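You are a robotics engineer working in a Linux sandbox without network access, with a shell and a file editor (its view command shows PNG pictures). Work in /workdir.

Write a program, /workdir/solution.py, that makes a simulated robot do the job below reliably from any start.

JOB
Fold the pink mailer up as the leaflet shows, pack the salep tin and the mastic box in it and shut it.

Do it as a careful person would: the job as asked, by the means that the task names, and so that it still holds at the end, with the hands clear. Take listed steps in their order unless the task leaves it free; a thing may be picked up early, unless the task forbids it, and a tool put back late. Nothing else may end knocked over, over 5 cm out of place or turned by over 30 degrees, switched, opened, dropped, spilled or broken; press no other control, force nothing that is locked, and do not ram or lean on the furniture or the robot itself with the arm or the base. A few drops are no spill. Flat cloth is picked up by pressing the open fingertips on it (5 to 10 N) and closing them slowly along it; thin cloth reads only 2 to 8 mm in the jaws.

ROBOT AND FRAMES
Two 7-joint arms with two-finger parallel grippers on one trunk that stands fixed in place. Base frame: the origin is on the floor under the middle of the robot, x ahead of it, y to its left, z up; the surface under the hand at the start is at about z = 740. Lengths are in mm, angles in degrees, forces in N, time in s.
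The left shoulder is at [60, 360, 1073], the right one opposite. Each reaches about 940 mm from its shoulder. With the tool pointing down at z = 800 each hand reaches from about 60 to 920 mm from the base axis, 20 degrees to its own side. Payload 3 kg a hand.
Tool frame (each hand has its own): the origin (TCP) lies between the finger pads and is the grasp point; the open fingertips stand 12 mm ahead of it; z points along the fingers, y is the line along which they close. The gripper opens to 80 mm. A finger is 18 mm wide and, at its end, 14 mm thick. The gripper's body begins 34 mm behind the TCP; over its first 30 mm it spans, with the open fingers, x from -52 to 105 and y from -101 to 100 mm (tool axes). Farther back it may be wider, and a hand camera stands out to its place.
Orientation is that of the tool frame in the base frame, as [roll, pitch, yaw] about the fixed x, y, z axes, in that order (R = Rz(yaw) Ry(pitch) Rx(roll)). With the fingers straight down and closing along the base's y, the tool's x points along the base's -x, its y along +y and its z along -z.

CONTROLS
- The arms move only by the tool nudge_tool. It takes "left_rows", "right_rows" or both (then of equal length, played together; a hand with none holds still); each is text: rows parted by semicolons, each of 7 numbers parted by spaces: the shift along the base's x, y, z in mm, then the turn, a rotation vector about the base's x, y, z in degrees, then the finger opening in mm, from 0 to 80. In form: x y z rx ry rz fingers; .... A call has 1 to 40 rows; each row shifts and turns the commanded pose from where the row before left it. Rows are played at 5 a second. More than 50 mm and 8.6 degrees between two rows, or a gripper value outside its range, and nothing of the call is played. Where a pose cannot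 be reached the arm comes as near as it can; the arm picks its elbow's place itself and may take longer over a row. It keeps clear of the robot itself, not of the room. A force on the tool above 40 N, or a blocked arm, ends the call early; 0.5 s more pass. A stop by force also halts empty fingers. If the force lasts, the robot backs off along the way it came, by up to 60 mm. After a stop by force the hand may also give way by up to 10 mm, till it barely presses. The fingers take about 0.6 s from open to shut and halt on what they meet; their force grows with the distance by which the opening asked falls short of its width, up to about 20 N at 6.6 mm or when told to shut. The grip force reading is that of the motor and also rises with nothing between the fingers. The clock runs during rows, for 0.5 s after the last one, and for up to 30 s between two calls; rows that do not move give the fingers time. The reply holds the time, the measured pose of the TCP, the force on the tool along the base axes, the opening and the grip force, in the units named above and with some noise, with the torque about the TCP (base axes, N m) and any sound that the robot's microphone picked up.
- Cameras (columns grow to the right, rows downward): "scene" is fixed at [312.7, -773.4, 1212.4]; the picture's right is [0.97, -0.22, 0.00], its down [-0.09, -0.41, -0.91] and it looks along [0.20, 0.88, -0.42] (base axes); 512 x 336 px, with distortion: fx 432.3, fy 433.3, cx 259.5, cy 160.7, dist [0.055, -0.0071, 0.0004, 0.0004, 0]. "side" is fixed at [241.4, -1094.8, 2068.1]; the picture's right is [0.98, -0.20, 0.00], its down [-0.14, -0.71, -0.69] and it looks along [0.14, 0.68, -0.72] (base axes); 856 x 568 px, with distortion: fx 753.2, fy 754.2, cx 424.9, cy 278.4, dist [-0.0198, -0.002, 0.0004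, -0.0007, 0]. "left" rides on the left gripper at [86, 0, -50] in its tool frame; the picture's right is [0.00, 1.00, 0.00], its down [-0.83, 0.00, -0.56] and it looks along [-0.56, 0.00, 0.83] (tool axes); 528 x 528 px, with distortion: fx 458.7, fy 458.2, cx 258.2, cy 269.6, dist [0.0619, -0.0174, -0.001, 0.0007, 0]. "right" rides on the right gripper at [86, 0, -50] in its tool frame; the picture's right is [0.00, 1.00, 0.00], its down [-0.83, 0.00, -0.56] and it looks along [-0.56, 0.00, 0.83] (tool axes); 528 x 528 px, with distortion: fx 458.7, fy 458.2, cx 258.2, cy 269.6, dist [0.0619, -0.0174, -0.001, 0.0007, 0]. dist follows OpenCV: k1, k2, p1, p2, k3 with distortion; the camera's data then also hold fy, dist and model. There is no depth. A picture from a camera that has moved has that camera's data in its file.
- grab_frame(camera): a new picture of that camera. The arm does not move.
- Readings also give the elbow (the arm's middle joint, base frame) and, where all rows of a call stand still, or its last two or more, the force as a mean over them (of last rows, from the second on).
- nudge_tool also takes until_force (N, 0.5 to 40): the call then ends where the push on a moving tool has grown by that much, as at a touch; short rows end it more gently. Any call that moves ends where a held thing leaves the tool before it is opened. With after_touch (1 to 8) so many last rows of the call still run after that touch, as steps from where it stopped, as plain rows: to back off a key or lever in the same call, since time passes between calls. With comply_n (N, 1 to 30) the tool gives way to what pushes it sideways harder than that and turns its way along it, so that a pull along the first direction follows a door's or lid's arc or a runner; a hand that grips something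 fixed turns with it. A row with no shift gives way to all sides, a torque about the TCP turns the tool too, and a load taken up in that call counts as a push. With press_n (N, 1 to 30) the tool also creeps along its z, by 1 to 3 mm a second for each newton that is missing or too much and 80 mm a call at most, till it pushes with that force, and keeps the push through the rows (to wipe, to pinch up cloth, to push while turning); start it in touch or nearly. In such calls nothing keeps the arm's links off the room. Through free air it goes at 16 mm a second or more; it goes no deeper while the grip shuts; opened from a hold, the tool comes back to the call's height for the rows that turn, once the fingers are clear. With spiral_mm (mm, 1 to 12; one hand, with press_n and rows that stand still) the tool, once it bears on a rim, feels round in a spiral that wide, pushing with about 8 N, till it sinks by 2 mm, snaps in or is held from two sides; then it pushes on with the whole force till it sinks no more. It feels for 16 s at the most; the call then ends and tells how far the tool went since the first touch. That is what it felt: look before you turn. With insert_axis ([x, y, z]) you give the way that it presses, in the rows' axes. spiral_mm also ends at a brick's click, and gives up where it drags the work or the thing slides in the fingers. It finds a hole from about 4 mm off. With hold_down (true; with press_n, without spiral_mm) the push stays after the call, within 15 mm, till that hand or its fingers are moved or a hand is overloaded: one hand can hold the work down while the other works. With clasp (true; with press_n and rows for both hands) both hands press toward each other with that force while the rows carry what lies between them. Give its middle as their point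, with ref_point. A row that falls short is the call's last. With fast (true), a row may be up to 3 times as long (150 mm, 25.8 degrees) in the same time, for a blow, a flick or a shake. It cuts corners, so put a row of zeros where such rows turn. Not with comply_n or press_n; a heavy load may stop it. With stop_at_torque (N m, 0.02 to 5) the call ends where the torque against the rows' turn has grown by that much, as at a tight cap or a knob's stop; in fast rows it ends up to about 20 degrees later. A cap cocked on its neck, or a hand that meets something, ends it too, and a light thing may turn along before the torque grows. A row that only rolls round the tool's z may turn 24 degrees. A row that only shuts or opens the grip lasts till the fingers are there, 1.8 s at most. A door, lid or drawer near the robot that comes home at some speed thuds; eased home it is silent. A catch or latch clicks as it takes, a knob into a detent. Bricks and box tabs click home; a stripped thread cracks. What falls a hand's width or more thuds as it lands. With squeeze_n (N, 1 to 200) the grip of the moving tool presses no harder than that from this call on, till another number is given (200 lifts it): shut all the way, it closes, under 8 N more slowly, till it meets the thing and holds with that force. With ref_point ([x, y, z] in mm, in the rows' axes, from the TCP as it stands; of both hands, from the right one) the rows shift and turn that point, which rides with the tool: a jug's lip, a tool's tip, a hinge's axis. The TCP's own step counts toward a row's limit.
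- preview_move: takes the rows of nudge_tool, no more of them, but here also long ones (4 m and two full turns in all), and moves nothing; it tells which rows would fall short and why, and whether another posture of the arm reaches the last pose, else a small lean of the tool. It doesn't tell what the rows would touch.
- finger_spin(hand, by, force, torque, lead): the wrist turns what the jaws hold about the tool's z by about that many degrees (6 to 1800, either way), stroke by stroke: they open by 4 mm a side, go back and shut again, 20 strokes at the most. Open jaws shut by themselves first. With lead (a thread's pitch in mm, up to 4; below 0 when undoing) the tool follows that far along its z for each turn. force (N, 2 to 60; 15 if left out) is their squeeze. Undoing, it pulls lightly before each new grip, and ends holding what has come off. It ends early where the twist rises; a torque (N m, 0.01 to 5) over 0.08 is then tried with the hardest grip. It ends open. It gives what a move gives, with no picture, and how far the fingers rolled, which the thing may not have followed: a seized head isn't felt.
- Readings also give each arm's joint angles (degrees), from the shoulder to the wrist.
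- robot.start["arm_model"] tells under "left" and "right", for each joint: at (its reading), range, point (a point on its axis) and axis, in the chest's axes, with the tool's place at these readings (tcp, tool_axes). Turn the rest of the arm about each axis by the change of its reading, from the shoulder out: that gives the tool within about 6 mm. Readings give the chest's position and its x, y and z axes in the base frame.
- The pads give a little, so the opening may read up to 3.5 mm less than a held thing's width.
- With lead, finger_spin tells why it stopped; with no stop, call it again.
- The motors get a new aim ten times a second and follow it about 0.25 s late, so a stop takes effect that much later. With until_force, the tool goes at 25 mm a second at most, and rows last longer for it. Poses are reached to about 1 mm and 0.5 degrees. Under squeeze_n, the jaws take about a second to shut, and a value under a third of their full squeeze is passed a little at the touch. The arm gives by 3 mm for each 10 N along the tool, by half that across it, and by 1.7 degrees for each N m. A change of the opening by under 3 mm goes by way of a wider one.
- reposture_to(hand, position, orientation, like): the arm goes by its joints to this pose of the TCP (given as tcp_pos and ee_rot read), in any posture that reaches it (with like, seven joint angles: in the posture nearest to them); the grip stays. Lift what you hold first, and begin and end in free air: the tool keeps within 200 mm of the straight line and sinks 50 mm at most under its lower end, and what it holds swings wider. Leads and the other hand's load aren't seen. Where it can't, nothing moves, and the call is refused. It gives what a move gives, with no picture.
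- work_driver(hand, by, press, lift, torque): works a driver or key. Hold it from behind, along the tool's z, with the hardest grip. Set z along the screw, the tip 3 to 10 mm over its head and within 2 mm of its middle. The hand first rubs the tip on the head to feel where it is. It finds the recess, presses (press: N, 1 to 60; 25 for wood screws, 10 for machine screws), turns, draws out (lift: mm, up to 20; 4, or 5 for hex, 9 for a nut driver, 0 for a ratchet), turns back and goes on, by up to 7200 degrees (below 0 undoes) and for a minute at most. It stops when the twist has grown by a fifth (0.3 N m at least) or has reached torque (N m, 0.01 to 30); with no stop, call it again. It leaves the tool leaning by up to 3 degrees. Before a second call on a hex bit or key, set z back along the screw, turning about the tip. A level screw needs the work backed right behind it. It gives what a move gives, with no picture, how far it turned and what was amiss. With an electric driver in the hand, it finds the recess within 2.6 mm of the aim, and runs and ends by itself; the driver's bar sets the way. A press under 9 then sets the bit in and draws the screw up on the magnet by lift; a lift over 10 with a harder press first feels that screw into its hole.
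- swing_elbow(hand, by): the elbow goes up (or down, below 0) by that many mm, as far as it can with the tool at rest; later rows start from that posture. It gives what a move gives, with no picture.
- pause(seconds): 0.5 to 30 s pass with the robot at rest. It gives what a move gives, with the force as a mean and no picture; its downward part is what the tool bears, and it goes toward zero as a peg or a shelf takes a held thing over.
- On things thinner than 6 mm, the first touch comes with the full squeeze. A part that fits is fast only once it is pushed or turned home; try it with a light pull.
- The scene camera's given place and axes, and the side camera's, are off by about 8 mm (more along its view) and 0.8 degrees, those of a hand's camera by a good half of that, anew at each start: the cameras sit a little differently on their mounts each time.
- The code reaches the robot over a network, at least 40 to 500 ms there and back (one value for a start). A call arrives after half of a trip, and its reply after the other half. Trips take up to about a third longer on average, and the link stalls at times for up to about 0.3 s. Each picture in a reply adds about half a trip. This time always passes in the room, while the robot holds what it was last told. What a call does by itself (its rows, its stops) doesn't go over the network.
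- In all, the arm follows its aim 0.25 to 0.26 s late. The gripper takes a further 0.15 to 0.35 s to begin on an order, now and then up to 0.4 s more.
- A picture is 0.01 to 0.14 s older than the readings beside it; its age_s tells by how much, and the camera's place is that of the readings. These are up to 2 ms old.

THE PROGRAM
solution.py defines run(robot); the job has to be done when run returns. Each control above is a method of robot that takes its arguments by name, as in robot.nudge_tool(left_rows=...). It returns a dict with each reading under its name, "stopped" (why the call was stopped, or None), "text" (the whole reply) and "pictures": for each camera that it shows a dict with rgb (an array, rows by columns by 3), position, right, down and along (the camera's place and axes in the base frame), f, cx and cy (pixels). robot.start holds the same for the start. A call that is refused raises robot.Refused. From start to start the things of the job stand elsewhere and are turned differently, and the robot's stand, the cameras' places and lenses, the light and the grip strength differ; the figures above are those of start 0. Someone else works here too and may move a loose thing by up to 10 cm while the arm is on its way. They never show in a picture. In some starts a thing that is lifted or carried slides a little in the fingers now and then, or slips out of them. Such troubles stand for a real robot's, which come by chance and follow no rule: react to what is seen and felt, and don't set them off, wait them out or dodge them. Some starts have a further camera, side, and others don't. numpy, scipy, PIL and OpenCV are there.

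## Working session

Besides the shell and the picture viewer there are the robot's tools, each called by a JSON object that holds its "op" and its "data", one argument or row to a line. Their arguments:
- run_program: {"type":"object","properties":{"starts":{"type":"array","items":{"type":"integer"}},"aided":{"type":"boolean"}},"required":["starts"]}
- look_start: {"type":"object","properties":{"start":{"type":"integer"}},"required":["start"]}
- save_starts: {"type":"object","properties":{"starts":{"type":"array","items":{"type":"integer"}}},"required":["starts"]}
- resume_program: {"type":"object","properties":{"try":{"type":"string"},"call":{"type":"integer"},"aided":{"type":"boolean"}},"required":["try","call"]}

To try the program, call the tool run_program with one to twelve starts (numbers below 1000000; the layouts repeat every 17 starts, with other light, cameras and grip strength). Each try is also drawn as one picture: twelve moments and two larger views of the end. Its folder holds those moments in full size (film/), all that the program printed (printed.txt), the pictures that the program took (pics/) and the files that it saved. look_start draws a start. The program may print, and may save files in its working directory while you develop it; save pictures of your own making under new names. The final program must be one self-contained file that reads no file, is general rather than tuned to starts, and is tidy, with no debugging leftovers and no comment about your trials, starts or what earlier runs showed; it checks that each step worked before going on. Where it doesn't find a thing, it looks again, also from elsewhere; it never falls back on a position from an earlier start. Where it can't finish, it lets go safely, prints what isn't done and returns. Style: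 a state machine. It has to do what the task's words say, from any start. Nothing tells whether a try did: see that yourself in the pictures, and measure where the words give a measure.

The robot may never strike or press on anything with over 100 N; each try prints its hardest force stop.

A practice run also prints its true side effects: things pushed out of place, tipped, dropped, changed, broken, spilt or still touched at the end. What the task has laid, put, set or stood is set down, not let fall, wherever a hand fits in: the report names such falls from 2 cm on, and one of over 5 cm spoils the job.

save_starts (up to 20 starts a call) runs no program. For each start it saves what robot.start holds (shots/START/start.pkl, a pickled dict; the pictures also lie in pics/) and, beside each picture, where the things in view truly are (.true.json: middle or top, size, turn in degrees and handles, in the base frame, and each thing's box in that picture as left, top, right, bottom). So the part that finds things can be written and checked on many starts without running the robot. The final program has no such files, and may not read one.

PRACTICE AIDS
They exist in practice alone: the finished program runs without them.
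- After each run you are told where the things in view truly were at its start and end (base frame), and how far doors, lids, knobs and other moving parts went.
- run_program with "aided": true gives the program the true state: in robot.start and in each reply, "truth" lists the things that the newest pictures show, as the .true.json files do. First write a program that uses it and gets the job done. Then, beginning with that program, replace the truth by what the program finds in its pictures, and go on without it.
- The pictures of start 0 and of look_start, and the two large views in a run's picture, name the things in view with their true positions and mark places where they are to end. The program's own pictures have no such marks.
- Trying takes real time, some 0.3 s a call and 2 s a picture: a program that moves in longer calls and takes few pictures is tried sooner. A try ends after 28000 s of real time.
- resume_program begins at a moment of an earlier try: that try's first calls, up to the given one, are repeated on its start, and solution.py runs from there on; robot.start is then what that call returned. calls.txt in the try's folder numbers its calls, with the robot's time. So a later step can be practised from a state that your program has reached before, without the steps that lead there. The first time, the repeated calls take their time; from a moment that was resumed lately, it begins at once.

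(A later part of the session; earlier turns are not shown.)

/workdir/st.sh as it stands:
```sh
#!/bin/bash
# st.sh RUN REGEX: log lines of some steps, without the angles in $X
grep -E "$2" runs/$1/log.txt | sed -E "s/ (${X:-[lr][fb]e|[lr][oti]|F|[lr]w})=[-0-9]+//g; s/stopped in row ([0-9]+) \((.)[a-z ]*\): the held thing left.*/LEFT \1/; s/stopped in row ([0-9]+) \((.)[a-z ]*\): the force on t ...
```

{"op": "run_program", "data": {
  "starts": [238,239,240,241,242,244,246,252],
  "aided": true
}}

```text
start 238: the program ran to its end; ended at 1095 s after 498 calls; force stops 0; side effects: none; picture: runs/065_start238/film.png
truly, at the start (base frame, mm): pink mailer middle [422.0, 156.0, 741.0], turned -135.0 degrees; salep tin middle [363.0, 364.0, 748.0], turned -112.0 degrees; pink mailer inside top [425.0, 153.0, 743.0], turned -135.0 degrees; mastic box middle [492.0, -273.0, 748.0], turned 178.0 degrees; pink mailer left front ear middle [440.0, 293.0, 741.0], turned to -0.0 degrees (shut 90.0, open 0.0); pink mailer left inner wall middle [551.0, 284.0, 741.0], turned to 0.0 degrees (shut 90.0, open 0.0); pink mailer left wall top middle [528.0, 261.0, 741.0], turned to 0.0 degrees (shut 90.0, open 0.0); pink mailer tuck flap middle [598.0, -21.0, 741.0], turned to -0.0 degrees (shut 90.0, open 0.0); pink mailer left outer wall middle [505.0, 239.0, 741.0], turned to -0.0 degrees (shut 90.0, open 0.0); pink mailer right lid wing middle [472.0, -34.0, 741.0], turned to 0.0 degrees (shut 90.0, open 0.0); pink mailer lid middle [541.0, 36.0, 741.0], turned to -0.0 degrees (shut 90.0, open 0.0); pink mailer front wall middle [362.0, 216.0, 741.0], turned to 0.0 degrees (shut 90.0, open 0.0); mailer leaflet middle [892.0, 56.0, 873.0], turned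 -81.0 degrees; pink mailer left back ear middle [559.0, 173.0, 741.0], turned to 0.0 degrees (shut 90.0, open 0.0); pink mailer left lid wing middle [612.0, 104.0, 741.0], turned to 0.0 degrees (shut 90.0, open 0.0); pink mailer back wall middle [482.0, 95.0, 741.0], turned to -0.0 degrees (shut 90.0, open 0.0)
truly, at the end (base frame, mm): pink mailer middle [514.0, -54.0, 741.0], turned -93.0 degrees; salep tin middle [520.0, -17.0, 751.0], turned -3.0 degrees; pink mailer inside top [518.0, -54.0, 743.0], turned -93.0 degrees; mastic box middle [519.0, -77.0, 751.0], turned 177.0 degrees; pink mailer right wall top middle [510.0, -139.0, 800.0], turned to 88.9 degrees (shut 90.0, open 0.0); pink mailer right outer wall middle [509.0, -143.0, 771.0], turned to 89.5 degrees (shut 90.0, open 0.0); pink mailer right back ear middle [540.0, -141.0, 769.0], turned to 89.5 degrees (shut 90.0, open 0.0); pink mailer right inner wall middle [510.0, -136.0, 771.0], turned to 90.4 degrees (shut 90.0, open 0.0); pink mailer right lid wing middle [510.0, -131.0, 776.0], turned to 91.7 degrees (shut 90.0, open 0.0); pink mailer right front ear middle [476.0, -137.0, 771.0], turned to 89.5 degrees (shut 90.0, open 0.0); pink mailer lid middle [514.0, -54.0, 797.0], turned to 91.1 degrees (shut 90.0, open 0.0); pink mailer back wall middle [570.0, -57.0, 771.0], turned to 91.3 degrees (shut 90.0, open 0.0); pink mailer left wall top middle [519.0, 31.0, 800.0], turned to 85.0 degrees (shut 90.0, open 0.0); pink mailer tuck flap middle [460.0, -51.0, 769.0], turned to 88.4 degrees (shut 90.0, open 0.0); pink mailer front wall middle [456.0, -51.0, 770.0], turned to 86.1 degrees (shut 90.0, open 0.0); pink mailer left outer wall middle [519.0, 34.0, 771.0], turned to 89.5 degrees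 (shut 90.0, open 0.0)
truly, parts that move: pink mailer left front ear turns from 90 (shut) to 0 (open) degrees: -0 at the start, -27.9 to 144.1 on the way, 89.5 at the end; pink mailer left inner wall turns from 90 (shut) to 0 (open) degrees: 0 at the start, -1.3 to 113.7 on the way, 94.3 at the end; pink mailer left wall top turns from 90 (shut) to 0 (open) degrees: 0 at the start, -1.6 to 98.2 on the way, 85 at the end; pink mailer tuck flap turns from 90 (shut) to 0 (open) degrees: -0 at the start, -24.6 to 118 on the way, 88.4 at the end; pink mailer left outer wall turns from 90 (shut) to 0 (open) degrees: -0 at the start, -1.4 to 90.4 on the way, 89.5 at the end; pink mailer right lid wing turns from 90 (shut) to 0 (open) degrees: 0 at the start, 0 to 156.6 on the way, 91.7 at the end; pink mailer lid turns from 90 (shut) to 0 (open) degrees: -0 at the start, -41.6 to 91.2 on the way, 91.1 at the end; pink mailer front wall turns from 90 (shut) to 0 (open) degrees: 0 at the start, 0 to 148.6 on the way, 86.1 at the end
Could not fold the back wall up: the tuck flap slipped out of the fingers.
The mailer is folded, packed and shut.

start 239: the program ran to its end; ended at 1269 s after 637 calls; force stops 0; side effects: none; picture: runs/065_start239/film.png
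truly, at the start (base frame, mm): pink mailer middle [657.0, -51.0, 741.0], turned -161.0 degrees; salep tin middle [603.0, 325.0, 748.0], turned -173.0 degrees; pink mailer inside top [659.0, -55.0, 743.0], turned -161.0 degrees; mastic box middle [484.0, -397.0, 748.0], turned 33.0 degrees; pink mailer right inner wall middle [486.0, -111.0, 741.0], turned to 0.0 degrees (shut 90.0, open 0.0); pink mailer right wall top middle [516.0, -100.0, 741.0], turned to 0.0 degrees (shut 90.0, open 0.0); pink mailer right back ear middle [581.0, -167.0, 741.0], turned to 0.0 degrees (shut 90.0, open 0.0); pink mailer front wall middle [629.0, 29.0, 741.0], turned to 0.0 degrees (shut 90.0, open 0.0); pink mailer right outer wall middle [546.0, -90.0, 741.0], turned to -0.0 degrees (shut 90.0, open 0.0); pink mailer right front ear middle [526.0, -8.0, 741.0], turned to -0.0 degrees (shut 90.0, open 0.0); pink mailer right lid wing middle [621.0, -244.0, 741.0], turned to 0.0 degrees (shut 90.0, open 0.0); pink mailer left front ear middle [733.0, 64.0, 741.0], turned to -0.0 degrees (shut 90.0, open 0.0); pink mailer back wall middle [686.0, -132.0, 741.0], turned to -0.0 degrees (shut 90.0, open 0.0); pink mailer lid middle [713.0, -211.0, 741.0], turned to -0.0 degrees (shut 90.0, open 0.0); pink mailer left outer wall middle [768.0, -13.0, 741.0], turned to -0.0 degrees (shut 90.0, open 0.0); pink mailer tuck flap middle [739.0, -287.0, 741.0], turned to -0.0 degrees (shut 90.0, open 0.0)
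truly, at the end (base frame, mm): pink mailer middle [535.0, -60.0, 741.0], turned -91.0 degrees; salep tin middle [541.0, -23.0, 751.0], turned 180.0 degrees; pink mailer inside top [539.0, -60.0, 743.0], turned -91.0 degrees; mastic box middle [539.0, -83.0, 751.0], turned 0.0 degrees; pink mailer right wall top middle [534.0, -145.0, 800.0], turned to 85.5 degrees (shut 90.0, open 0.0); pink mailer right outer wall middle [534.0, -149.0, 771.0], turned to 89.5 degrees (shut 90.0, open 0.0); pink mailer right inner wall middle [534.0, -142.0, 772.0], turned to 93.8 degrees (shut 90.0, open 0.0); pink mailer right lid wing middle [535.0, -137.0, 776.0], turned to 90.8 degrees (shut 90.0, open 0.0); pink mailer right back ear middle [565.0, -146.0, 769.0], turned to 89.5 degrees (shut 90.0, open 0.0); pink mailer right front ear middle [501.0, -145.0, 771.0], turned to 89.5 degrees (shut 90.0, open 0.0); pink mailer lid middle [536.0, -60.0, 797.0], turned to 91.2 degrees (shut 90.0, open 0.0); pink mailer back wall middle [591.0, -61.0, 771.0], turned to 91.2 degrees (shut 90.0, open 0.0); pink mailer tuck flap middle [481.0, -60.0, 769.0], turned to 88.2 degrees (shut 90.0, open 0.0); pink mailer front wall middle [476.0, -60.0, 770.0], turned to 85.6 degrees (shut 90.0, open 0.0); pink mailer left wall top middle [536.0, 25.0, 800.0], turned to 81.2 degrees (shut 90.0, open 0.0); pink mailer left outer wall middle [536.0, 28.0, 771.0], turned to 89.6 degrees (shut 90.0, open 0.0)
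truly, parts that move: pink mailer right inner wall turns from 90 (shut) to 0 (open) degrees: 0 at the start, -0.2 to 117.7 on the way, 93.8 at the end; pink mailer right wall top turns from 90 (shut) to 0 (open) degrees: 0 at the start, -0.6 to 97 on the way, 85.5 at the end; pink mailer right back ear turns from 90 (shut) to 0 (open) degrees: 0 at the start, -29 to 143.1 on the way, 89.5 at the end; pink mailer front wall turns from 90 (shut) to 0 (open) degrees: 0 at the start, 0 to 148.1 on the way, 85.6 at the end; pink mailer right outer wall turns from 90 (shut) to 0 (open) degrees: -0 at the start, -1.2 to 90.4 on the way, 89.5 at the end; pink mailer right front ear turns from 90 (shut) to 0 (open) degrees: -0 at the start, -27.8 to 143.5 on the way, 89.5 at the end; pink mailer right lid wing turns from 90 (shut) to 0 (open) degrees: 0 at the start, 0 to 156.6 on the way, 90.8 at the end; pink mailer left front ear turns from 90 (shut) to 0 (open) degrees: -0 at the start, -27.8 to 141.7 on the way, 89.5 at the end
Could not fold the back wall up: the tuck flap slipped out of the fingers.
Could not fold the back wall up: the tuck flap slipped out of the fingers.
Could not pack the mastic box: the mastic box slipped out of the fingers.
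Could not pack the mastic box: the mastic box slipped out of the fingers.
The mailer is folded, packed and shut.

start 240: the program ran to its end; ended at 1236 s after 543 calls; force stops 0; side effects: none; picture: runs/065_start240/film.png
truly, at the start (base frame, mm): pink mailer middle [635.0, 33.0, 741.0], turned 173.0 degrees; salep tin middle [743.0, 388.0, 748.0], turned 138.0 degrees; pink mailer inside top [635.0, 29.0, 743.0], turned 173.0 degrees; mastic box middle [591.0, -413.0, 748.0], turned -172.0 degrees; pink mailer right lid wing middle [517.0, -124.0, 741.0], turned to 0.0 degrees (shut 90.0, open 0.0); pink mailer tuck flap middle [605.0, -215.0, 741.0], turned to -0.0 degrees (shut 90.0, open 0.0); pink mailer right front ear middle [536.0, 130.0, 741.0], turned to -0.0 degrees (shut 90.0, open 0.0); pink mailer lid middle [615.0, -135.0, 741.0], turned to -0.0 degrees (shut 90.0, open 0.0); pink mailer front wall middle [645.0, 117.0, 741.0], turned to 0.0 degrees (shut 90.0, open 0.0); pink mailer right back ear middle [516.0, -38.0, 741.0], turned to 0.0 degrees (shut 90.0, open 0.0); pink mailer back wall middle [625.0, -52.0, 741.0], turned to -0.0 degrees (shut 90.0, open 0.0); pink mailer right wall top middle [486.0, 51.0, 741.0], turned to -0.0 degrees (shut 90.0, open 0.0); pink mailer right outer wall middle [518.0, 47.0, 741.0], turned to -0.0 degrees (shut 90.0, open 0.0); pink mailer left lid wing middle [712.0, -148.0, 741.0], turned to 0.0 degrees (shut 90.0, open 0.0); pink mailer right inner wall middle [455.0, 55.0, 741.0], turned to -0.0 degrees (shut 90.0, open 0.0); pink mailer left back ear middle [734.0, -64.0, 741.0], turned to 0.0 degrees (shut 90.0, open 0.0)
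truly, at the end (base frame, mm): pink mailer middle [589.0, -158.0, 741.0], turned -119.0 degrees; salep tin middle [746.0, 390.0, 748.0], turned 137.0 degrees; pink mailer inside top [593.0, -160.0, 743.0], turned -119.0 degrees; mastic box middle [591.0, -413.0, 748.0], turned -172.0 degrees; pink mailer right lid wing middle [589.0, -245.0, 856.0], turned to 91.0 degrees (shut 90.0, open 0.0); pink mailer tuck flap middle [634.0, -183.0, 929.0], turned to 42.2 degrees (shut 90.0, open 0.0); pink mailer right wall top middle [548.0, -232.0, 800.0], turned to 87.0 degrees (shut 90.0, open 0.0); pink mailer lid middle [645.0, -189.0, 854.0], turned to 0.6 degrees (shut 90.0, open 0.0); pink mailer right back ear middle [577.0, -249.0, 771.0], turned to 89.5 degrees (shut 90.0, open 0.0); pink mailer right outer wall middle [546.0, -235.0, 771.0], turned to 89.5 degrees (shut 90.0, open 0.0); pink mailer right inner wall middle [550.0, -229.0, 771.0], turned to 92.3 degrees (shut 90.0, open 0.0); pink mailer right front ear middle [519.0, -216.0, 771.0], turned to 89.5 degrees (shut 90.0, open 0.0); pink mailer back wall middle [640.0, -186.0, 771.0], turned to 86.0 degrees (shut 90.0, open 0.0); pink mailer left lid wing middle [664.0, -111.0, 856.0], turned to 89.9 degrees (shut 90.0, open 0.0); pink mailer front wall middle [539.0, -130.0, 770.0], turned to 86.8 degrees (shut 90.0, open 0.0); pink mailer left wall top middle [631.0, -83.0, 800.0], turned to 87.5 degrees (shut 90.0, open 0.0)
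truly, parts that move: pink mailer right lid wing turns from 90 (shut) to 0 (open) degrees: 0 at the start, 0 to 156.5 on the way, 91 at the end; pink mailer tuck flap turns from 90 (shut) to 0 (open) degrees: -0 at the start, -24.4 to 118.2 on the way, 42.2 at the end; pink mailer right front ear turns from 90 (shut) to 0 (open) degrees: -0 at the start, -32.7 to 145.3 on the way, 89.5 at the end; pink mailer lid turns from 90 (shut) to 0 (open) degrees: -0 at the start, -24.9 to 9.9 on the way, 0.6 at the end; pink mailer front wall turns from 90 (shut) to 0 (open) degrees: 0 at the start, 0 to 149.7 on the way, 86.8 at the end; pink mailer right back ear turns from 90 (shut) to 0 (open) degrees: 0 at the start, -32.9 to 141.3 on the way, 89.5 at the end; pink mailer back wall turns from 90 (shut) to 0 (open) degrees: -0 at the start, -0.1 to 149.4 on the way, 86 at the end; pink mailer right wall top turns from 90 (shut) to 0 (open) degrees: -0 at the start, -0.6 to 98 on the way, 87 at the end
Could not fold the back wall up: the tuck flap slipped out of the fingers.
Could not fold the back wall up: the tuck flap slipped out of the fingers.
Could not pack the salep tin: the salep tin does not go in.
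Could not pack the salep tin: the salep tin does not go in.
Could not pack the salep tin: the salep tin does not go in.
Could not pack the salep tin: a hand could not get along its way.
Could not pack the salep tin: a hand could not get along its way.
Not done: pack the salep tin; pack the mastic box; shut the lid.

start 241: the program ran to its end; ended at 1048 s after 485 calls; force stops 0; side effects: none; picture: runs/065_start241/film.png
truly, at the start (base frame, mm): pink mailer middle [558.0, -8.0, 741.0], turned -118.0 degrees; salep tin middle [528.0, 355.0, 748.0], turned 127.0 degrees; pink mailer inside top [562.0, -10.0, 743.0], turned -118.0 degrees; mastic box middle [531.0, -325.0, 748.0], turned -70.0 degrees; pink mailer right inner wall middle [471.0, -168.0, 741.0], turned to 0.0 degrees (shut 90.0, open 0.0); pink mailer right wall top middle [487.0, -140.0, 741.0], turned to 0.0 degrees (shut 90.0, open 0.0); pink mailer right back ear middle [580.0, -145.0, 741.0], turned to 0.0 degrees (shut 90.0, open 0.0); pink mailer right outer wall middle [502.0, -112.0, 741.0], turned to -0.0 degrees (shut 90.0, open 0.0); pink mailer left inner wall middle [645.0, 151.0, 741.0], turned to 0.0 degrees (shut 90.0, open 0.0); pink mailer left wall top middle [630.0, 123.0, 741.0], turned to 0.0 degrees (shut 90.0, open 0.0); pink mailer right lid wing middle [661.0, -176.0, 741.0], turned to 0.0 degrees (shut 90.0, open 0.0); pink mailer left front ear middle [536.0, 128.0, 741.0], turned to -0.0 degrees (shut 90.0, open 0.0); pink mailer left outer wall middle [614.0, 95.0, 741.0], turned to -0.0 degrees (shut 90.0, open 0.0); pink mailer right front ear middle [432.0, -65.0, 741.0], turned to -0.0 degrees (shut 90.0, open 0.0); pink mailer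 back wall middle [633.0, -49.0, 741.0], turned to -0.0 degrees (shut 90.0, open 0.0); pink mailer left back ear middle [684.0, 48.0, 741.0], turned to 0.0 degrees (shut 90.0, open 0.0)
truly, at the end (base frame, mm): pink mailer middle [498.0, -60.0, 741.0], turned -90.0 degrees; salep tin middle [501.0, -24.0, 751.0], turned 180.0 degrees; pink mailer inside top [502.0, -60.0, 743.0], turned -90.0 degrees; mastic box middle [500.0, -84.0, 751.0], turned 0.0 degrees; pink mailer right wall top middle [497.0, -145.0, 800.0], turned to 86.2 degrees (shut 90.0, open 0.0); pink mailer right outer wall middle [497.0, -149.0, 771.0], turned to 89.5 degrees (shut 90.0, open 0.0); pink mailer right back ear middle [528.0, -146.0, 769.0], turned to 89.5 degrees (shut 90.0, open 0.0); pink mailer right inner wall middle [497.0, -142.0, 771.0], turned to 93.1 degrees (shut 90.0, open 0.0); pink mailer right lid wing middle [498.0, -137.0, 776.0], turned to 91.3 degrees (shut 90.0, open 0.0); pink mailer right front ear middle [463.0, -145.0, 771.0], turned to 89.5 degrees (shut 90.0, open 0.0); pink mailer lid middle [498.0, -60.0, 797.0], turned to 91.1 degrees (shut 90.0, open 0.0); pink mailer back wall middle [554.0, -61.0, 771.0], turned to 91.3 degrees (shut 90.0, open 0.0); pink mailer tuck flap middle [444.0, -60.0, 769.0], turned to 88.3 degrees (shut 90.0, open 0.0); pink mailer front wall middle [439.0, -60.0, 770.0], turned to 85.7 degrees (shut 90.0, open 0.0); pink mailer left wall top middle [498.0, 25.0, 800.0], turned to 85.7 degrees (shut 90.0, open 0.0); pink mailer left outer wall middle [498.0, 28.0, 771.0], turned to 89.5 degrees (shut 90.0, open 0.0)
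truly, parts that move: pink mailer right inner wall turns from 90 (shut) to 0 (open) degrees: 0 at the start, -0.3 to 117 on the way, 93.1 at the end; pink mailer right wall top turns from 90 (shut) to 0 (open) degrees: 0 at the start, -0.7 to 98.3 on the way, 86.2 at the end; pink mailer right back ear turns from 90 (shut) to 0 (open) degrees: 0 at the start, -30.3 to 141.8 on the way, 89.5 at the end; pink mailer right outer wall turns from 90 (shut) to 0 (open) degrees: -0 at the start, -0 to 90.4 on the way, 89.5 at the end; pink mailer left inner wall turns from 90 (shut) to 0 (open) degrees: 0 at the start, -1.1 to 115.2 on the way, 93.5 at the end; pink mailer left wall top turns from 90 (shut) to 0 (open) degrees: 0 at the start, -1.6 to 99 on the way, 85.7 at the end; pink mailer right lid wing turns from 90 (shut) to 0 (open) degrees: 0 at the start, 0 to 157.4 on the way, 91.3 at the end; pink mailer left front ear turns from 90 (shut) to 0 (open) degrees: -0 at the start, -29.4 to 144.1 on the way, 89.5 at the end
The mailer is folded, packed and shut.

start 242: the program ran to its end; ended at 1211 s after 599 calls; force stops 1, the hardest at 40 N; side effects: none; picture: runs/065_start242/film.png
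truly, at the start (base frame, mm): pink mailer middle [564.0, 6.0, 741.0], turned -46.0 degrees; salep tin middle [504.0, 283.0, 748.0], turned -65.0 degrees; pink mailer inside top [567.0, 9.0, 743.0], turned -46.0 degrees; mastic box middle [443.0, -235.0, 748.0], turned 41.0 degrees; pink mailer left lid wing middle [617.0, 196.0, 741.0], turned to 0.0 degrees (shut 90.0, open 0.0); pink mailer tuck flap middle [742.0, 181.0, 741.0], turned to -0.0 degrees (shut 90.0, open 0.0); pink mailer lid middle [685.0, 125.0, 741.0], turned to -0.0 degrees (shut 90.0, open 0.0); pink mailer left back ear middle [547.0, 144.0, 741.0], turned to 0.0 degrees (shut 90.0, open 0.0); pink mailer back wall middle [625.0, 66.0, 741.0], turned to -0.0 degrees (shut 90.0, open 0.0); pink mailer right lid wing middle [754.0, 55.0, 741.0], turned to 0.0 degrees (shut 90.0, open 0.0); pink mailer right front ear middle [580.0, -131.0, 741.0], turned to -0.0 degrees (shut 90.0, open 0.0); pink mailer left outer wall middle [482.0, 90.0, 741.0], turned to -0.0 degrees (shut 90.0, open 0.0); pink mailer left wall top middle [459.0, 114.0, 741.0], turned to 0.0 degrees (shut 90.0, open 0.0); pink mailer front wall middle [503.0, -53.0, 741.0], turned to 0.0 degrees (shut 90.0, open 0.0); pink mailer left inner wall middle [437.0, 136.0, 741.0], turned to 0.0 degrees (shut 90.0, open 0.0); pink mailer right back ear middle [701.0, -13.0, 741.0], turned to 0.0 degrees (shut 90.0, open 0.0)
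truly, at the end (base frame, mm): pink mailer middle [503.0, 53.0, 741.0], turned -86.0 degrees; salep tin middle [502.0, 90.0, 751.0], turned 4.0 degrees; pink mailer inside top [507.0, 54.0, 743.0], turned -86.0 degrees; mastic box middle [507.0, 31.0, 751.0], turned 4.0 degrees; pink mailer left wall top middle [497.0, 138.0, 800.0], turned to 88.5 degrees (shut 90.0, open 0.0); pink mailer left back ear middle [528.0, 140.0, 769.0], turned to 89.5 degrees (shut 90.0, open 0.0); pink mailer left outer wall middle [497.0, 142.0, 771.0], turned to 89.5 degrees (shut 90.0, open 0.0); pink mailer left lid wing middle [498.0, 130.0, 776.0], turned to 91.0 degrees (shut 90.0, open 0.0); pink mailer left inner wall middle [497.0, 135.0, 771.0], turned to 90.8 degrees (shut 90.0, open 0.0); pink mailer left front ear middle [464.0, 136.0, 771.0], turned to 89.5 degrees (shut 90.0, open 0.0); pink mailer lid middle [503.0, 53.0, 797.0], turned to 91.3 degrees (shut 90.0, open 0.0); pink mailer back wall middle [558.0, 57.0, 771.0], turned to 91.1 degrees (shut 90.0, open 0.0); pink mailer right wall top middle [508.0, -32.0, 800.0], turned to 83.8 degrees (shut 90.0, open 0.0); pink mailer tuck flap middle [449.0, 50.0, 769.0], turned to 88.2 degrees (shut 90.0, open 0.0); pink mailer front wall middle [444.0, 50.0, 770.0], turned to 86.4 degrees (shut 90.0, open 0.0); pink mailer right outer wall middle [508.0, -35.0, 771.0], turned to 89.5 degrees (shut 90.0, open 0.0)
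truly, parts that move: pink mailer left lid wing turns from 90 (shut) to 0 (open) degrees: 0 at the start, 0 to 155.5 on the way, 91 at the end; pink mailer tuck flap turns from 90 (shut) to 0 (open) degrees: -0 at the start, -24.5 to 118.1 on the way, 88.2 at the end; pink mailer lid turns from 90 (shut) to 0 (open) degrees: -0 at the start, -42.8 to 91.3 on the way, 91.3 at the end; pink mailer left back ear turns from 90 (shut) to 0 (open) degrees: 0 at the start, -28.3 to 139.4 on the way, 89.5 at the end; pink mailer back wall turns from 90 (shut) to 0 (open) degrees: -0 at the start, -0 to 148.6 on the way, 91.1 at the end; pink mailer right lid wing turns from 90 (shut) to 0 (open) degrees: 0 at the start, 0 to 159.1 on the way, 92.6 at the end; pink mailer right front ear turns from 90 (shut) to 0 (open) degrees: -0 at the start, -29.3 to 145.8 on the way, 89.5 at the end; pink mailer left outer wall turns from 90 (shut) to 0 (open) degrees: -0 at the start, -0 to 90.4 on the way, 89.5 at the end
Could not fold the back wall up: the tuck flap slipped out of the fingers.
Could not fold the back wall up: the tuck flap slipped out of the fingers.
Could not fold the tuck flap: the look afterwards does not show it done.
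The mailer is folded, packed and shut.

start 244: the program ran to its end; ended at 1417 s after 666 calls; force stops 0; side effects: none; picture: runs/065_start244/film.png
truly, at the start (base frame, mm): pink mailer middle [534.0, -22.0, 741.0], turned 150.0 degrees; salep tin middle [535.0, 218.0, 748.0], turned 93.0 degrees; pink mailer inside top [532.0, -26.0, 743.0], turned 150.0 degrees; mastic box middle [455.0, -439.0, 748.0], turned 58.0 degrees; pink mailer right front ear middle [481.0, 106.0, 741.0], turned to -0.0 degrees (shut 90.0, open 0.0); pink mailer front wall middle [577.0, 51.0, 741.0], turned to 0.0 degrees (shut 90.0, open 0.0); pink mailer right outer wall middle [432.0, 37.0, 741.0], turned to -0.0 degrees (shut 90.0, open 0.0); pink mailer right wall top middle [404.0, 53.0, 741.0], turned to 0.0 degrees (shut 90.0, open 0.0); pink mailer right inner wall middle [377.0, 69.0, 741.0], turned to 0.0 degrees (shut 90.0, open 0.0); pink mailer left front ear middle [671.0, -5.0, 741.0], turned to -0.0 degrees (shut 90.0, open 0.0); pink mailer left lid wing middle [533.0, -219.0, 741.0], turned to 0.0 degrees (shut 90.0, open 0.0); pink mailer right back ear middle [396.0, -40.0, 741.0], turned to 0.0 degrees (shut 90.0, open 0.0); pink mailer back wall middle [491.0, -96.0, 741.0], turned to -0.0 degrees (shut 90.0, open 0.0); pink mailer left outer wall middle [635.0, -81.0, 741.0], turned to -0.0 degrees (shut 90.0, open 0.0); pink mailer left back ear middle [586.0, -150.0, 741.0], turned to 0.0 degrees (shut 90.0, open 0.0); pink mailer tuck flap middle [408.0, -238.0, 741.0], turned to -0.0 degrees (shut 90.0, open 0.0)
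truly, at the end (base frame, mm): pink mailer middle [499.0, -59.0, 741.0], turned -92.0 degrees; pink mailer inside top [503.0, -60.0, 743.0], turned -92.0 degrees; mastic box middle [504.0, -81.0, 751.0], turned -2.0 degrees; pink mailer right wall top middle [496.0, -145.0, 800.0], turned to 88.2 degrees (shut 90.0, open 0.0); pink mailer right outer wall middle [496.0, -148.0, 771.0], turned to 89.5 degrees (shut 90.0, open 0.0); pink mailer right back ear middle [527.0, -146.0, 769.0], turned to 89.5 degrees (shut 90.0, open 0.0); pink mailer right inner wall middle [497.0, -141.0, 771.0], turned to 91.1 degrees (shut 90.0, open 0.0); pink mailer right lid wing middle [497.0, -135.0, 776.0], turned to 93.2 degrees (shut 90.0, open 0.0); pink mailer right front ear middle [463.0, -143.0, 770.0], turned to 89.5 degrees (shut 90.0, open 0.0); pink mailer lid middle [499.0, -59.0, 797.0], turned to 91.0 degrees (shut 90.0, open 0.0); pink mailer back wall middle [555.0, -61.0, 771.0], turned to 91.3 degrees (shut 90.0, open 0.0); pink mailer tuck flap middle [445.0, -58.0, 769.0], turned to 88.5 degrees (shut 90.0, open 0.0); pink mailer front wall middle [441.0, -58.0, 770.0], turned to 87.0 degrees (shut 90.0, open 0.0); pink mailer left wall top middle [502.0, 26.0, 800.0], turned to 83.7 degrees (shut 90.0, open 0.0); pink mailer left outer wall middle [502.0, 29.0, 771.0], turned to 89.5 degrees (shut 90.0, open 0.0); pink mailer left back ear middle [533.0, 25.0, 769.0], turned to 89.5 degrees (shut 90.0, open 0.0)
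truly, parts that move: pink mailer right front ear turns from 90 (shut) to 0 (open) degrees: -0 at the start, -28.4 to 147.3 on the way, 89.5 at the end; pink mailer front wall turns from 90 (shut) to 0 (open) degrees: 0 at the start, 0 to 148.7 on the way, 87 at the end; pink mailer right outer wall turns from 90 (shut) to 0 (open) degrees: -0 at the start, -0.1 to 90.4 on the way, 89.5 at the end; pink mailer right wall top turns from 90 (shut) to 0 (open) degrees: 0 at the start, -0.5 to 97.2 on the way, 88.2 at the end; pink mailer right inner wall turns from 90 (shut) to 0 (open) degrees: 0 at the start, -0.2 to 114 on the way, 91.1 at the end; pink mailer left front ear turns from 90 (shut) to 0 (open) degrees: -0 at the start, -28.4 to 145.7 on the way, 89.5 at the end; pink mailer left lid wing turns from 90 (shut) to 0 (open) degrees: 0 at the start, 0 to 156.9 on the way, 90.9 at the end; pink mailer right back ear turns from 90 (shut) to 0 (open) degrees: 0 at the start, -29 to 141.7 on the way, 89.5 at the end
Could not fold the back wall up: the tuck flap slipped out of the fingers.
Could not fold the other side wall: the walls are not between the fingers.
Could not fold the first wing: the look afterwards does not show it done.
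Could not fold the first wing: the look afterwards does not show it done.
Could not fold the tuck flap: the look afterwards does not show it done.
The mailer is folded, packed and shut.

start 246: the program ran to its end; ended at 1111 s after 549 calls; force stops 0; side effects: none; picture: runs/065_start246/film.png
truly, at the start (base frame, mm): pink mailer middle [636.0, -12.0, 741.0], turned 10.0 degrees; salep tin middle [531.0, 414.0, 748.0], turned -121.0 degrees; pink mailer inside top [635.0, -8.0, 743.0], turned 10.0 degrees; mastic box middle [541.0, -232.0, 748.0], turned -79.0 degrees; pink mailer tuck flap middle [591.0, 234.0, 741.0], turned to -0.0 degrees (shut 90.0, open 0.0); pink mailer lid middle [605.0, 155.0, 741.0], turned to -0.0 degrees (shut 90.0, open 0.0); pink mailer left lid wing middle [509.0, 138.0, 741.0], turned to 0.0 degrees (shut 90.0, open 0.0); pink mailer right lid wing middle [702.0, 174.0, 741.0], turned to 0.0 degrees (shut 90.0, open 0.0); pink mailer back wall middle [621.0, 73.0, 741.0], turned to -0.0 degrees (shut 90.0, open 0.0); pink mailer left back ear middle [513.0, 51.0, 741.0], turned to 0.0 degrees (shut 90.0, open 0.0); pink mailer right back ear middle [729.0, 91.0, 741.0], turned to 0.0 degrees (shut 90.0, open 0.0); pink mailer front wall middle [651.0, -96.0, 741.0], turned to 0.0 degrees (shut 90.0, open 0.0); pink mailer left front ear middle [543.0, -114.0, 741.0], turned to -0.0 degrees (shut 90.0, open 0.0); pink mailer right front ear middle [759.0, -75.0, 741.0], turned to -0.0 degrees (shut 90.0, open 0.0); pink mailer left outer wall middle [520.0, -33.0, 741.0], turned to -0.0 degrees (shut 90.0, open 0.0); pink mailer left wall top middle [489.0, -39.0, 741.0], turned to 0.0 degrees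 (shut 90.0, open 0.0)
truly, at the end (base frame, mm): pink mailer middle [531.0, 66.0, 741.0], turned -87.0 degrees; salep tin middle [534.0, 104.0, 751.0], turned -177.0 degrees; pink mailer inside top [535.0, 66.0, 743.0], turned -87.0 degrees; mastic box middle [534.0, 45.0, 751.0], turned 2.0 degrees; pink mailer left wall top middle [528.0, 151.0, 800.0], turned to 87.4 degrees (shut 90.0, open 0.0); pink mailer left outer wall middle [527.0, 154.0, 771.0], turned to 89.5 degrees (shut 90.0, open 0.0); pink mailer left back ear middle [558.0, 152.0, 769.0], turned to 89.5 degrees (shut 90.0, open 0.0); pink mailer left lid wing middle [528.0, 143.0, 776.0], turned to 89.8 degrees (shut 90.0, open 0.0); pink mailer left inner wall middle [528.0, 147.0, 771.0], turned to 91.9 degrees (shut 90.0, open 0.0); pink mailer left front ear middle [494.0, 149.0, 771.0], turned to 89.5 degrees (shut 90.0, open 0.0); pink mailer lid middle [532.0, 66.0, 797.0], turned to 91.1 degrees (shut 90.0, open 0.0); pink mailer back wall middle [587.0, 68.0, 771.0], turned to 91.3 degrees (shut 90.0, open 0.0); pink mailer tuck flap middle [477.0, 63.0, 769.0], turned to 88.4 degrees (shut 90.0, open 0.0); pink mailer front wall middle [473.0, 63.0, 770.0], turned to 86.4 degrees (shut 90.0, open 0.0); pink mailer right wall top middle [535.0, -19.0, 800.0], turned to 85.0 degrees (shut 90.0, open 0.0); pink mailer right outer wall middle [535.0, -23.0, 771.0], turned to 89.5 degrees (shut 90.0, open 0.0)
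truly, parts that move: pink mailer tuck flap turns from 90 (shut) to 0 (open) degrees: -0 at the start, -31 to 116.6 on the way, 88.4 at the end; pink mailer lid turns from 90 (shut) to 0 (open) degrees: -0 at the start, -42.9 to 91.1 on the way, 91.1 at the end; pink mailer left lid wing turns from 90 (shut) to 0 (open) degrees: 0 at the start, 0 to 153.5 on the way, 89.8 at the end; pink mailer right lid wing turns from 90 (shut) to 0 (open) degrees: 0 at the start, -1 to 154.1 on the way, 90.8 at the end; pink mailer back wall turns from 90 (shut) to 0 (open) degrees: -0 at the start, -0 to 147.7 on the way, 91.3 at the end; pink mailer left back ear turns from 90 (shut) to 0 (open) degrees: 0 at the start, -27.8 to 143.2 on the way, 89.5 at the end; pink mailer right back ear turns from 90 (shut) to 0 (open) degrees: 0 at the start, -27.8 to 143.6 on the way, 89.5 at the end; pink mailer front wall turns from 90 (shut) to 0 (open) degrees: 0 at the start, 0 to 148.7 on the way, 86.4 at the end
Could not fold the back wall up: the tuck flap slipped out of the fingers.
Could not pack the mastic box: the mastic box slipped out of the fingers.
The mailer is folded, packed and shut.

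start 252: the program ran to its end; ended at 1249 s after 532 calls; force stops 0; side effects: none; picture: runs/065_start252/film.png
truly, at the start (base frame, mm): pink mailer middle [600.0, -2.0, 741.0], turned 30.0 degrees; salep tin middle [677.0, 290.0, 748.0], turned 65.0 degrees; pink mailer inside top [598.0, 1.0, 743.0], turned 30.0 degrees; mastic box middle [685.0, -333.0, 748.0], turned 76.0 degrees; pink mailer right lid wing middle [599.0, 194.0, 741.0], turned to 0.0 degrees (shut 90.0, open 0.0); pink mailer tuck flap middle [474.0, 214.0, 741.0], turned to -0.0 degrees (shut 90.0, open 0.0); pink mailer lid middle [515.0, 144.0, 741.0], turned to -0.0 degrees (shut 90.0, open 0.0); pink mailer right back ear middle [652.0, 126.0, 741.0], turned to 0.0 degrees (shut 90.0, open 0.0); pink mailer left front ear middle [547.0, -130.0, 741.0], turned to -0.0 degrees (shut 90.0, open 0.0); pink mailer back wall middle [557.0, 72.0, 741.0], turned to -0.0 degrees (shut 90.0, open 0.0); pink mailer left lid wing middle [429.0, 96.0, 741.0], turned to 0.0 degrees (shut 90.0, open 0.0); pink mailer left wall top middle [470.0, -77.0, 741.0], turned to -0.0 degrees (shut 90.0, open 0.0); pink mailer front wall middle [642.0, -76.0, 741.0], turned to 0.0 degrees (shut 90.0, open 0.0); pink mailer left inner wall middle [442.0, -93.0, 741.0], turned to -0.0 degrees (shut 90.0, open 0.0); pink mailer left outer wall middle [498.0, -61.0, 741.0], turned to -0.0 degrees (shut 90.0, open 0.0); pink mailer right outer wall middle [701.0, 57.0, 741.0], turned to -0.0 degrees (shut 90.0, open 0.0)
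truly, at the end (base frame, mm): pink mailer middle [540.0, 61.0, 741.0], turned -88.0 degrees; salep tin middle [545.0, 98.0, 751.0], turned 2.0 degrees; pink mailer inside top [544.0, 61.0, 743.0], turned -88.0 degrees; mastic box middle [549.0, 39.0, 751.0], turned 2.0 degrees; pink mailer left wall top middle [538.0, 146.0, 800.0], turned to 82.2 degrees (shut 90.0, open 0.0); pink mailer left outer wall middle [538.0, 149.0, 771.0], turned to 89.6 degrees (shut 90.0, open 0.0); pink mailer left inner wall middle [538.0, 142.0, 772.0], turned to 97.0 degrees (shut 90.0, open 0.0); pink mailer left lid wing middle [538.0, 138.0, 776.0], turned to 89.8 degrees (shut 90.0, open 0.0); pink mailer left back ear middle [569.0, 147.0, 769.0], turned to 89.5 degrees (shut 90.0, open 0.0); pink mailer left front ear middle [504.0, 145.0, 771.0], turned to 89.5 degrees (shut 90.0, open 0.0); pink mailer lid middle [541.0, 61.0, 797.0], turned to 91.3 degrees (shut 90.0, open 0.0); pink mailer back wall middle [596.0, 62.0, 771.0], turned to 91.1 degrees (shut 90.0, open 0.0); pink mailer tuck flap middle [486.0, 59.0, 769.0], turned to 88.2 degrees (shut 90.0, open 0.0); pink mailer front wall middle [482.0, 59.0, 770.0], turned to 86.0 degrees (shut 90.0, open 0.0); pink mailer right wall top middle [543.0, -24.0, 800.0], turned to 84.1 degrees (shut 90.0, open 0.0); pink mailer right outer wall middle [543.0, -28.0, 771.0], turned to 89.5 degrees (shut 90.0, open 0.0)
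truly, parts that move: pink mailer right lid wing turns from 90 (shut) to 0 (open) degrees: 0 at the start, 0 to 154.6 on the way, 90.7 at the end; pink mailer tuck flap turns from 90 (shut) to 0 (open) degrees: -0 at the start, -24.7 to 117.8 on the way, 88.2 at the end; pink mailer lid turns from 90 (shut) to 0 (open) degrees: -0 at the start, -42.6 to 91.3 on the way, 91.3 at the end; pink mailer right back ear turns from 90 (shut) to 0 (open) degrees: 0 at the start, -27.7 to 143.5 on the way, 89.5 at the end; pink mailer left front ear turns from 90 (shut) to 0 (open) degrees: -0 at the start, -27.9 to 142.7 on the way, 89.5 at the end; pink mailer back wall turns from 90 (shut) to 0 (open) degrees: -0 at the start, -0 to 147.7 on the way, 91.1 at the end; pink mailer left lid wing turns from 90 (shut) to 0 (open) degrees: 0 at the start, 0 to 155.6 on the way, 89.8 at the end; pink mailer left wall top turns from 90 (shut) to 0 (open) degrees: -0 at the start, -0.7 to 98.2 on the way, 82.2 at the end
Could not fold the back wall up: the tuck flap slipped out of the fingers.
Could not fold the other wing: the look afterwards does not show it done.
The mailer is folded, packed and shut.
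```

```bash
cd /workdir && cp old/solution_061.py solution.py; W=200 ./st.sh 065_start240 "fold_tuck|INJECTED|SETBACK| slip:|stow" | sed -n '12,60p'
```

```text
#149 slip R[-25.5 117.4 229.2] f[-0.2 -0.5 0.0] g0.0 | B=20 T=50 | m 527 -57 742 y-90 
#150 slip R[-23.8 -99.0 147.2] f[-0.1 -0.3 0.3] g0.0 | B=20 | m 527 -57 742 y-90 
SETBACK the tuck flap slipped out of the fingers
#384 fold_tuck L[-0.5 85.7 255.8] f[0.2 0.3 -0.3] g49.9 | B=84 LID=-1 T=2 | m 535 -60 y-92 
#385 fold_tuck L[0.7 81.2 211.0] f[-0.5 0.5 0.8] g49.9 | B=84 LID=-1 T=2 | m 535 -60 y-92 
#386 fold_tuck L[1.1 81.1 210.6] f[0.2 -1.3 0.7] g2.9 | B=84 LID=-2 T=3 | m 535 -60 y-92 
#387 slip L[1.1 97.0 190.6] f[-1.3 -1.7 2.1] g2.8 | B=84 LID=-25 T=61 | m 536 -60 742 y-92 
#388 slip L[1.0 93.5 188.2] f[0.6 -3.0 0.1] g7.2 | B=84 LID=-15 T=38 | m 539 -59 742 y-93 
#389 slip L[0.2 58.1 206.7] f[-0.3 -0.4 0.1] g6.2 | B=84 LID=-6 T=30 | m 564 -57 746 y-96 t5 
INJECTED slip 0.6
#390 slip L[2.7 48.0 206.8] f[-1.9 -0.1 -0.2] g2.6 | B=84 LID=-4 T=34 | m 574 -58 748 y-93 t6 
#391 slip L[3.0 78.4 165.0] f[0.6 8.2 23.0] g8.2 | B=84 LID=-19 T=104 | m 572 -59 742 y-93 
#392 fold_tuck  | B=85 LID=-20 T=105 | m 572 -59 742 y-93 
#393 fold_tuck L[4.0 47.0 197.8] f[-1.2 1.0 1.3] g2.9 | B=86 T=32 | m 571 -58 743 y-92 t1 
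#394 fold_tuck L[5.6 48.2 198.3] f[0.2 0.3 -0.5] g50.3 | B=86 LID=-6 T=42 | m 570 -57 y-92 
#395 fold_tuck L[-144.7 26.6 268.5] f[-0.2 0.8 0.2] g50.3 | B=86 LID=-6 T=42 | m 570 -57 y-92 
EYES fold_tuck follow pink m True 825/871 0.5s d 0.4 0.7 -0.6 |lt 90/87 rt 90/87
EYES stow follow pink m True 376/395 0.3s d 0.3 0.7 -0.4 |lt 90/87 rt 90/87
EYES stow follow salep  True 22/22 0.0s d -0.9 -0.3 0.1 | in box [-16.3 0.6 77.0] -90 tilt 0
#417 stow L[-37.3 3.0 63.1] f[-0.3 0.3 2.1] g55.6 | B=86 LID=2 | m 571 -78 746 y-95 t5 stopped in row 8 (left hand): the force on the tool changed by as much as was asked; the commanded pose now lies 
SETBACK the salep tin does not go in
EYES stow follow pink m True 306/325 0.3s d 1.0 0.6 -0.0 |lt 90/87 rt 90/87
EYES stow follow salep  True 22/22 0.0s d -0.6 0.1 -0.3 | in box [-17.0 0.9 77.0] -90 tilt 0
#461 stow L[-50.7 -30.9 77.5] f[-0.5 0.6 0.9] g55.7 | B=86 | m 598 -86 y-107 stopped in row 4 (left hand): the force on the tool changed by as much as was asked; the commanded pose now lies on the row
SETBACK the salep tin does not go in
EYES stow follow pink m True 306/329 0.2s d 0.1 1.0 -0.1 |lt 90/87 rt 90/87 lw 91/88
EYES stow follow salep  True 22/22 0.0s d -0.1 1.1 -0.4 | in box [-17.1 0.0 76.0] -90 tilt 0
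#501 stow L[-86.1 -18.2 78.7] f[-0.9 0.6 1.0] g55.6 | B=86 T=42 | m 586 -157 y-117 stopped in row 4 (left hand): the force on the tool changed by as much as was asked; the commanded pose now lies on t
SETBACK the salep tin does not go in
SETBACK a hand could not get along its way
SETBACK a hand could not get along its way
```

```bash
cd /workdir && for r in 244 252; do echo == $r; X='[lr][fb]e|[lr][oti]|F|T' W=170 ./st.sh 065_start$r "fold_wing|SETBACK" | grep -v "^SETBACK the tuck" | cut -c1-150; done
```

```text
== 244
SETBACK the walls are not between the fingers
#389 fold_wing R[129.6 103.1 99.7] f[0.8 0.8 -0.9] g36.3 | | m 500 -58 742 y-89 
#390 fold_wing R[73.3 59.3 109.9] f[2.8 -0.0 -0.4] g36.3 | LID=1 rw=122 | m 497 -60 747 y-91 t4 
#391 fold_wing R[62.0 58.9 109.5] f[1.4 -1.0 -0.5] g36.2 | B=87 LID=-2 rw=140 | m 498 -60 746 y-91 t3 
#392 fold_wing R[62.2 59.4 109.7] f[1.3 0.6 -0.5] g14.5 | B=84 LID=3 rw=158 | m 498 -60 743 y-90 t1 
#393 fold_wing R[62.4 58.9 110.1] f[0.1 -0.2 0.6] g36.0 | B=84 rw=140 | m 498 -60 742 y-90 t1 
#394 fold_wing R[144.0 53.6 107.2] f[0.4 0.6 -0.2] g35.4 | rw=92 | m 498 -60 742 y-90 
EYES fold_wing follow pink m True 577/618 0.6s d 1.1 -0.3 -0.3 |lt 90/84 li 90/96 rw 82/92
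SETBACK the look afterwards does not show it done
#422 fold_wing R[130.0 109.4 98.5] f[0.1 0.3 -0.1] g35.9 | B=84 rw=91 | m 499 -60 742 y-90 
#423 fold_wing R[77.0 56.5 108.7] f[0.3 -1.0 -0.4] g35.9 | rw=119 | m 499 -60 743 y-90 t1 
#424 fold_wing R[66.0 58.0 108.6] f[0.6 -0.6 -0.5] g36.0 | B=84 rw=135 | m 499 -60 743 y-90 t1 
#425 fold_wing R[65.6 58.3 109.0] f[1.7 0.3 0.2] g15.7 | B=84 LID=3 rw=154 | m 499 -60 743 y-90 t1 
#426 fold_wing R[65.7 57.9 108.2] f[1.3 -0.1 -0.5] g36.5 | B=84 rw=136 | m 499 -60 742 y-90 
#427 fold_wing R[147.5 52.1 107.2] f[-0.3 -0.2 -0.2] g36.4 | rw=92 | m 499 -60 742 y-90 
EYES fold_wing follow pink m True 572/610 0.5s d 1.6 0.2 -0.4 |lt 90/84 li 90/96 rw 82/92
SETBACK the look afterwards does not show it done
#458 fold_wing R[131.9 110.4 98.4] f[0.2 0.2 -0.4] g36.5 | B=84 rw=91 | m 499 -61 742 y-89 
#459 fold_wing R[76.5 58.4 108.9] f[0.8 -0.0 0.4] g36.5 | rw=121 | m 499 -61 742 y-89 
#460 fold_wing R[65.4 60.7 109.6] f[0.5 -0.4 -0.4] g36.7 | B=84 rw=137 | m 499 -61 742 y-89 
#461 fold_wing R[65.3 59.7 109.7] f[1.0 0.4 0.7] g13.9 | LID=2 rw=158 | m 500 -61 742 y-89 
#462 fold_wing R[65.3 59.3 109.9] f[-0.0 -0.3 0.0] g35.8 | B=84 rw=138 | m 500 -61 742 y-89 
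#463 fold_wing R[145.2 53.2 106.7] f[0.6 -1.2 -0.2] g35.9 | rw=94 | m 500 -61 742 y-89 
EYES fold_wing follow pink m True 580/618 0.6s d 0.5 -0.5 -0.6 |lt 90/84 li 90/96
#480 fold_wing L[-128.4 108.8 100.5] f[-0.7 0.1 -0.5] g36.2 | B=84 rw=94 | m 500 -60 y-89 
#481 fold_wing L[-73.2 62.7 109.4] f[-2.6 -0.4 0.3] g36.2 | LID=2 lw=126 rw=94 | m 498 -59 745 y-88 t2 
#482 fold_wing L[-60.4 63.9 110.1] f[-2.4 -0.7 0.0] g36.6 | B=84 LID=-2 lw=143 rw=93 | m 499 -59 743 y-88 t1 
#483 fold_wing L[-61.7 63.2 110.1] f[-0.1 -0.2 0.9] g15.6 | B=84 LID=-1 lw=157 rw=93 | m 499 -59 742 y-89 
#484 fold_wing L[-61.2 63.3 110.6] f[-0.2 -0.8 0.4] g36.0 | B=84 lw=144 rw=93 | m 499 -59 742 y-89 t1 
#485 fold_wing L[-142.9 57.1 108.1] f[-0.5 0.4 0.5] g36.0 | lw=91 rw=93 | m 500 -59 y-89 
EYES fold_wing follow pink m True 603/648 0.5s d 1.2 0.6 -0.7 |lt 90/84 li 90/96
SETBACK the look afterwards does not show it done
== 252
#353 fold_wing L[-126.3 108.3 98.0] f[0.2 -0.1 0.0] g36.0 | | m 541 61 y-90 
#354 fold_wing L[-73.2 60.3 108.7] f[-3.4 0.7 0.7] g36.0 | lw=126 | m 539 62 746 y-89 t3 
#355 fold_wing L[-61.3 61.6 109.0] f[-1.1 -0.7 0.1] g36.1 | B=86 LID=-3 lw=141 | m 539 62 745 y-89 t2 
#356 fold_wing L[-62.4 60.4 108.7] f[-0.9 0.4 0.0] g15.4 | B=85 lw=156 | m 540 62 744 y-89 t2 
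#357 fold_wing L[-62.2 60.9 109.0] f[-1.3 0.3 0.6] g35.6 | B=85 lw=142 | m 540 62 743 y-89 t1 
#358 fold_wing L[-142.2 55.0 107.3] f[-0.4 1.0 0.7] g35.5 | lw=90 | m 540 62 742 y-90 
EYES fold_wing follow pink m True 579/622 0.4s d 0.1 1.7 0.4 |lt 90/83 li 90/97 rt 90/84 ri 90/95 lw 85/90
#375 fold_wing R[129.9 110.2 99.9] f[0.4 -0.2 -0.6] g35.9 | B=85 lw=90 | m 540 62 742 y-90 
#376 fold_wing R[74.9 62.4 110.0] f[2.2 -0.2 -0.5] g35.9 | lw=90 rw=120 | m 538 60 745 y-91 t2 
#377 fold_wing R[63.9 62.9 109.8] f[1.5 -0.4 0.7] g36.0 | LID=-3 lw=90 rw=138 | m 539 60 744 y-90 t1 
#378 fold_wing R[64.8 62.4 110.1] f[2.2 0.5 0.2] g15.2 | lw=90 rw=155 | m 539 60 743 y-90 t1 
#379 fold_wing R[64.2 62.5 110.2] f[1.0 -0.8 0.7] g36.4 | B=84 lw=90 rw=139 | m 539 60 742 y-90 
#380 fold_wing R[145.9 58.0 109.1] f[0.4 -0.5 -0.5] g36.4 | lw=90 rw=91 | m 539 60 y-90 
EYES fold_wing follow pink m True 587/639 1.7s d -0.1 0.7 0.1 |lt 90/82 li 90/97 rt 90/84 ri 90/95 lw 85/90 rw 84/91
SETBACK the look afterwards does not show it done
```

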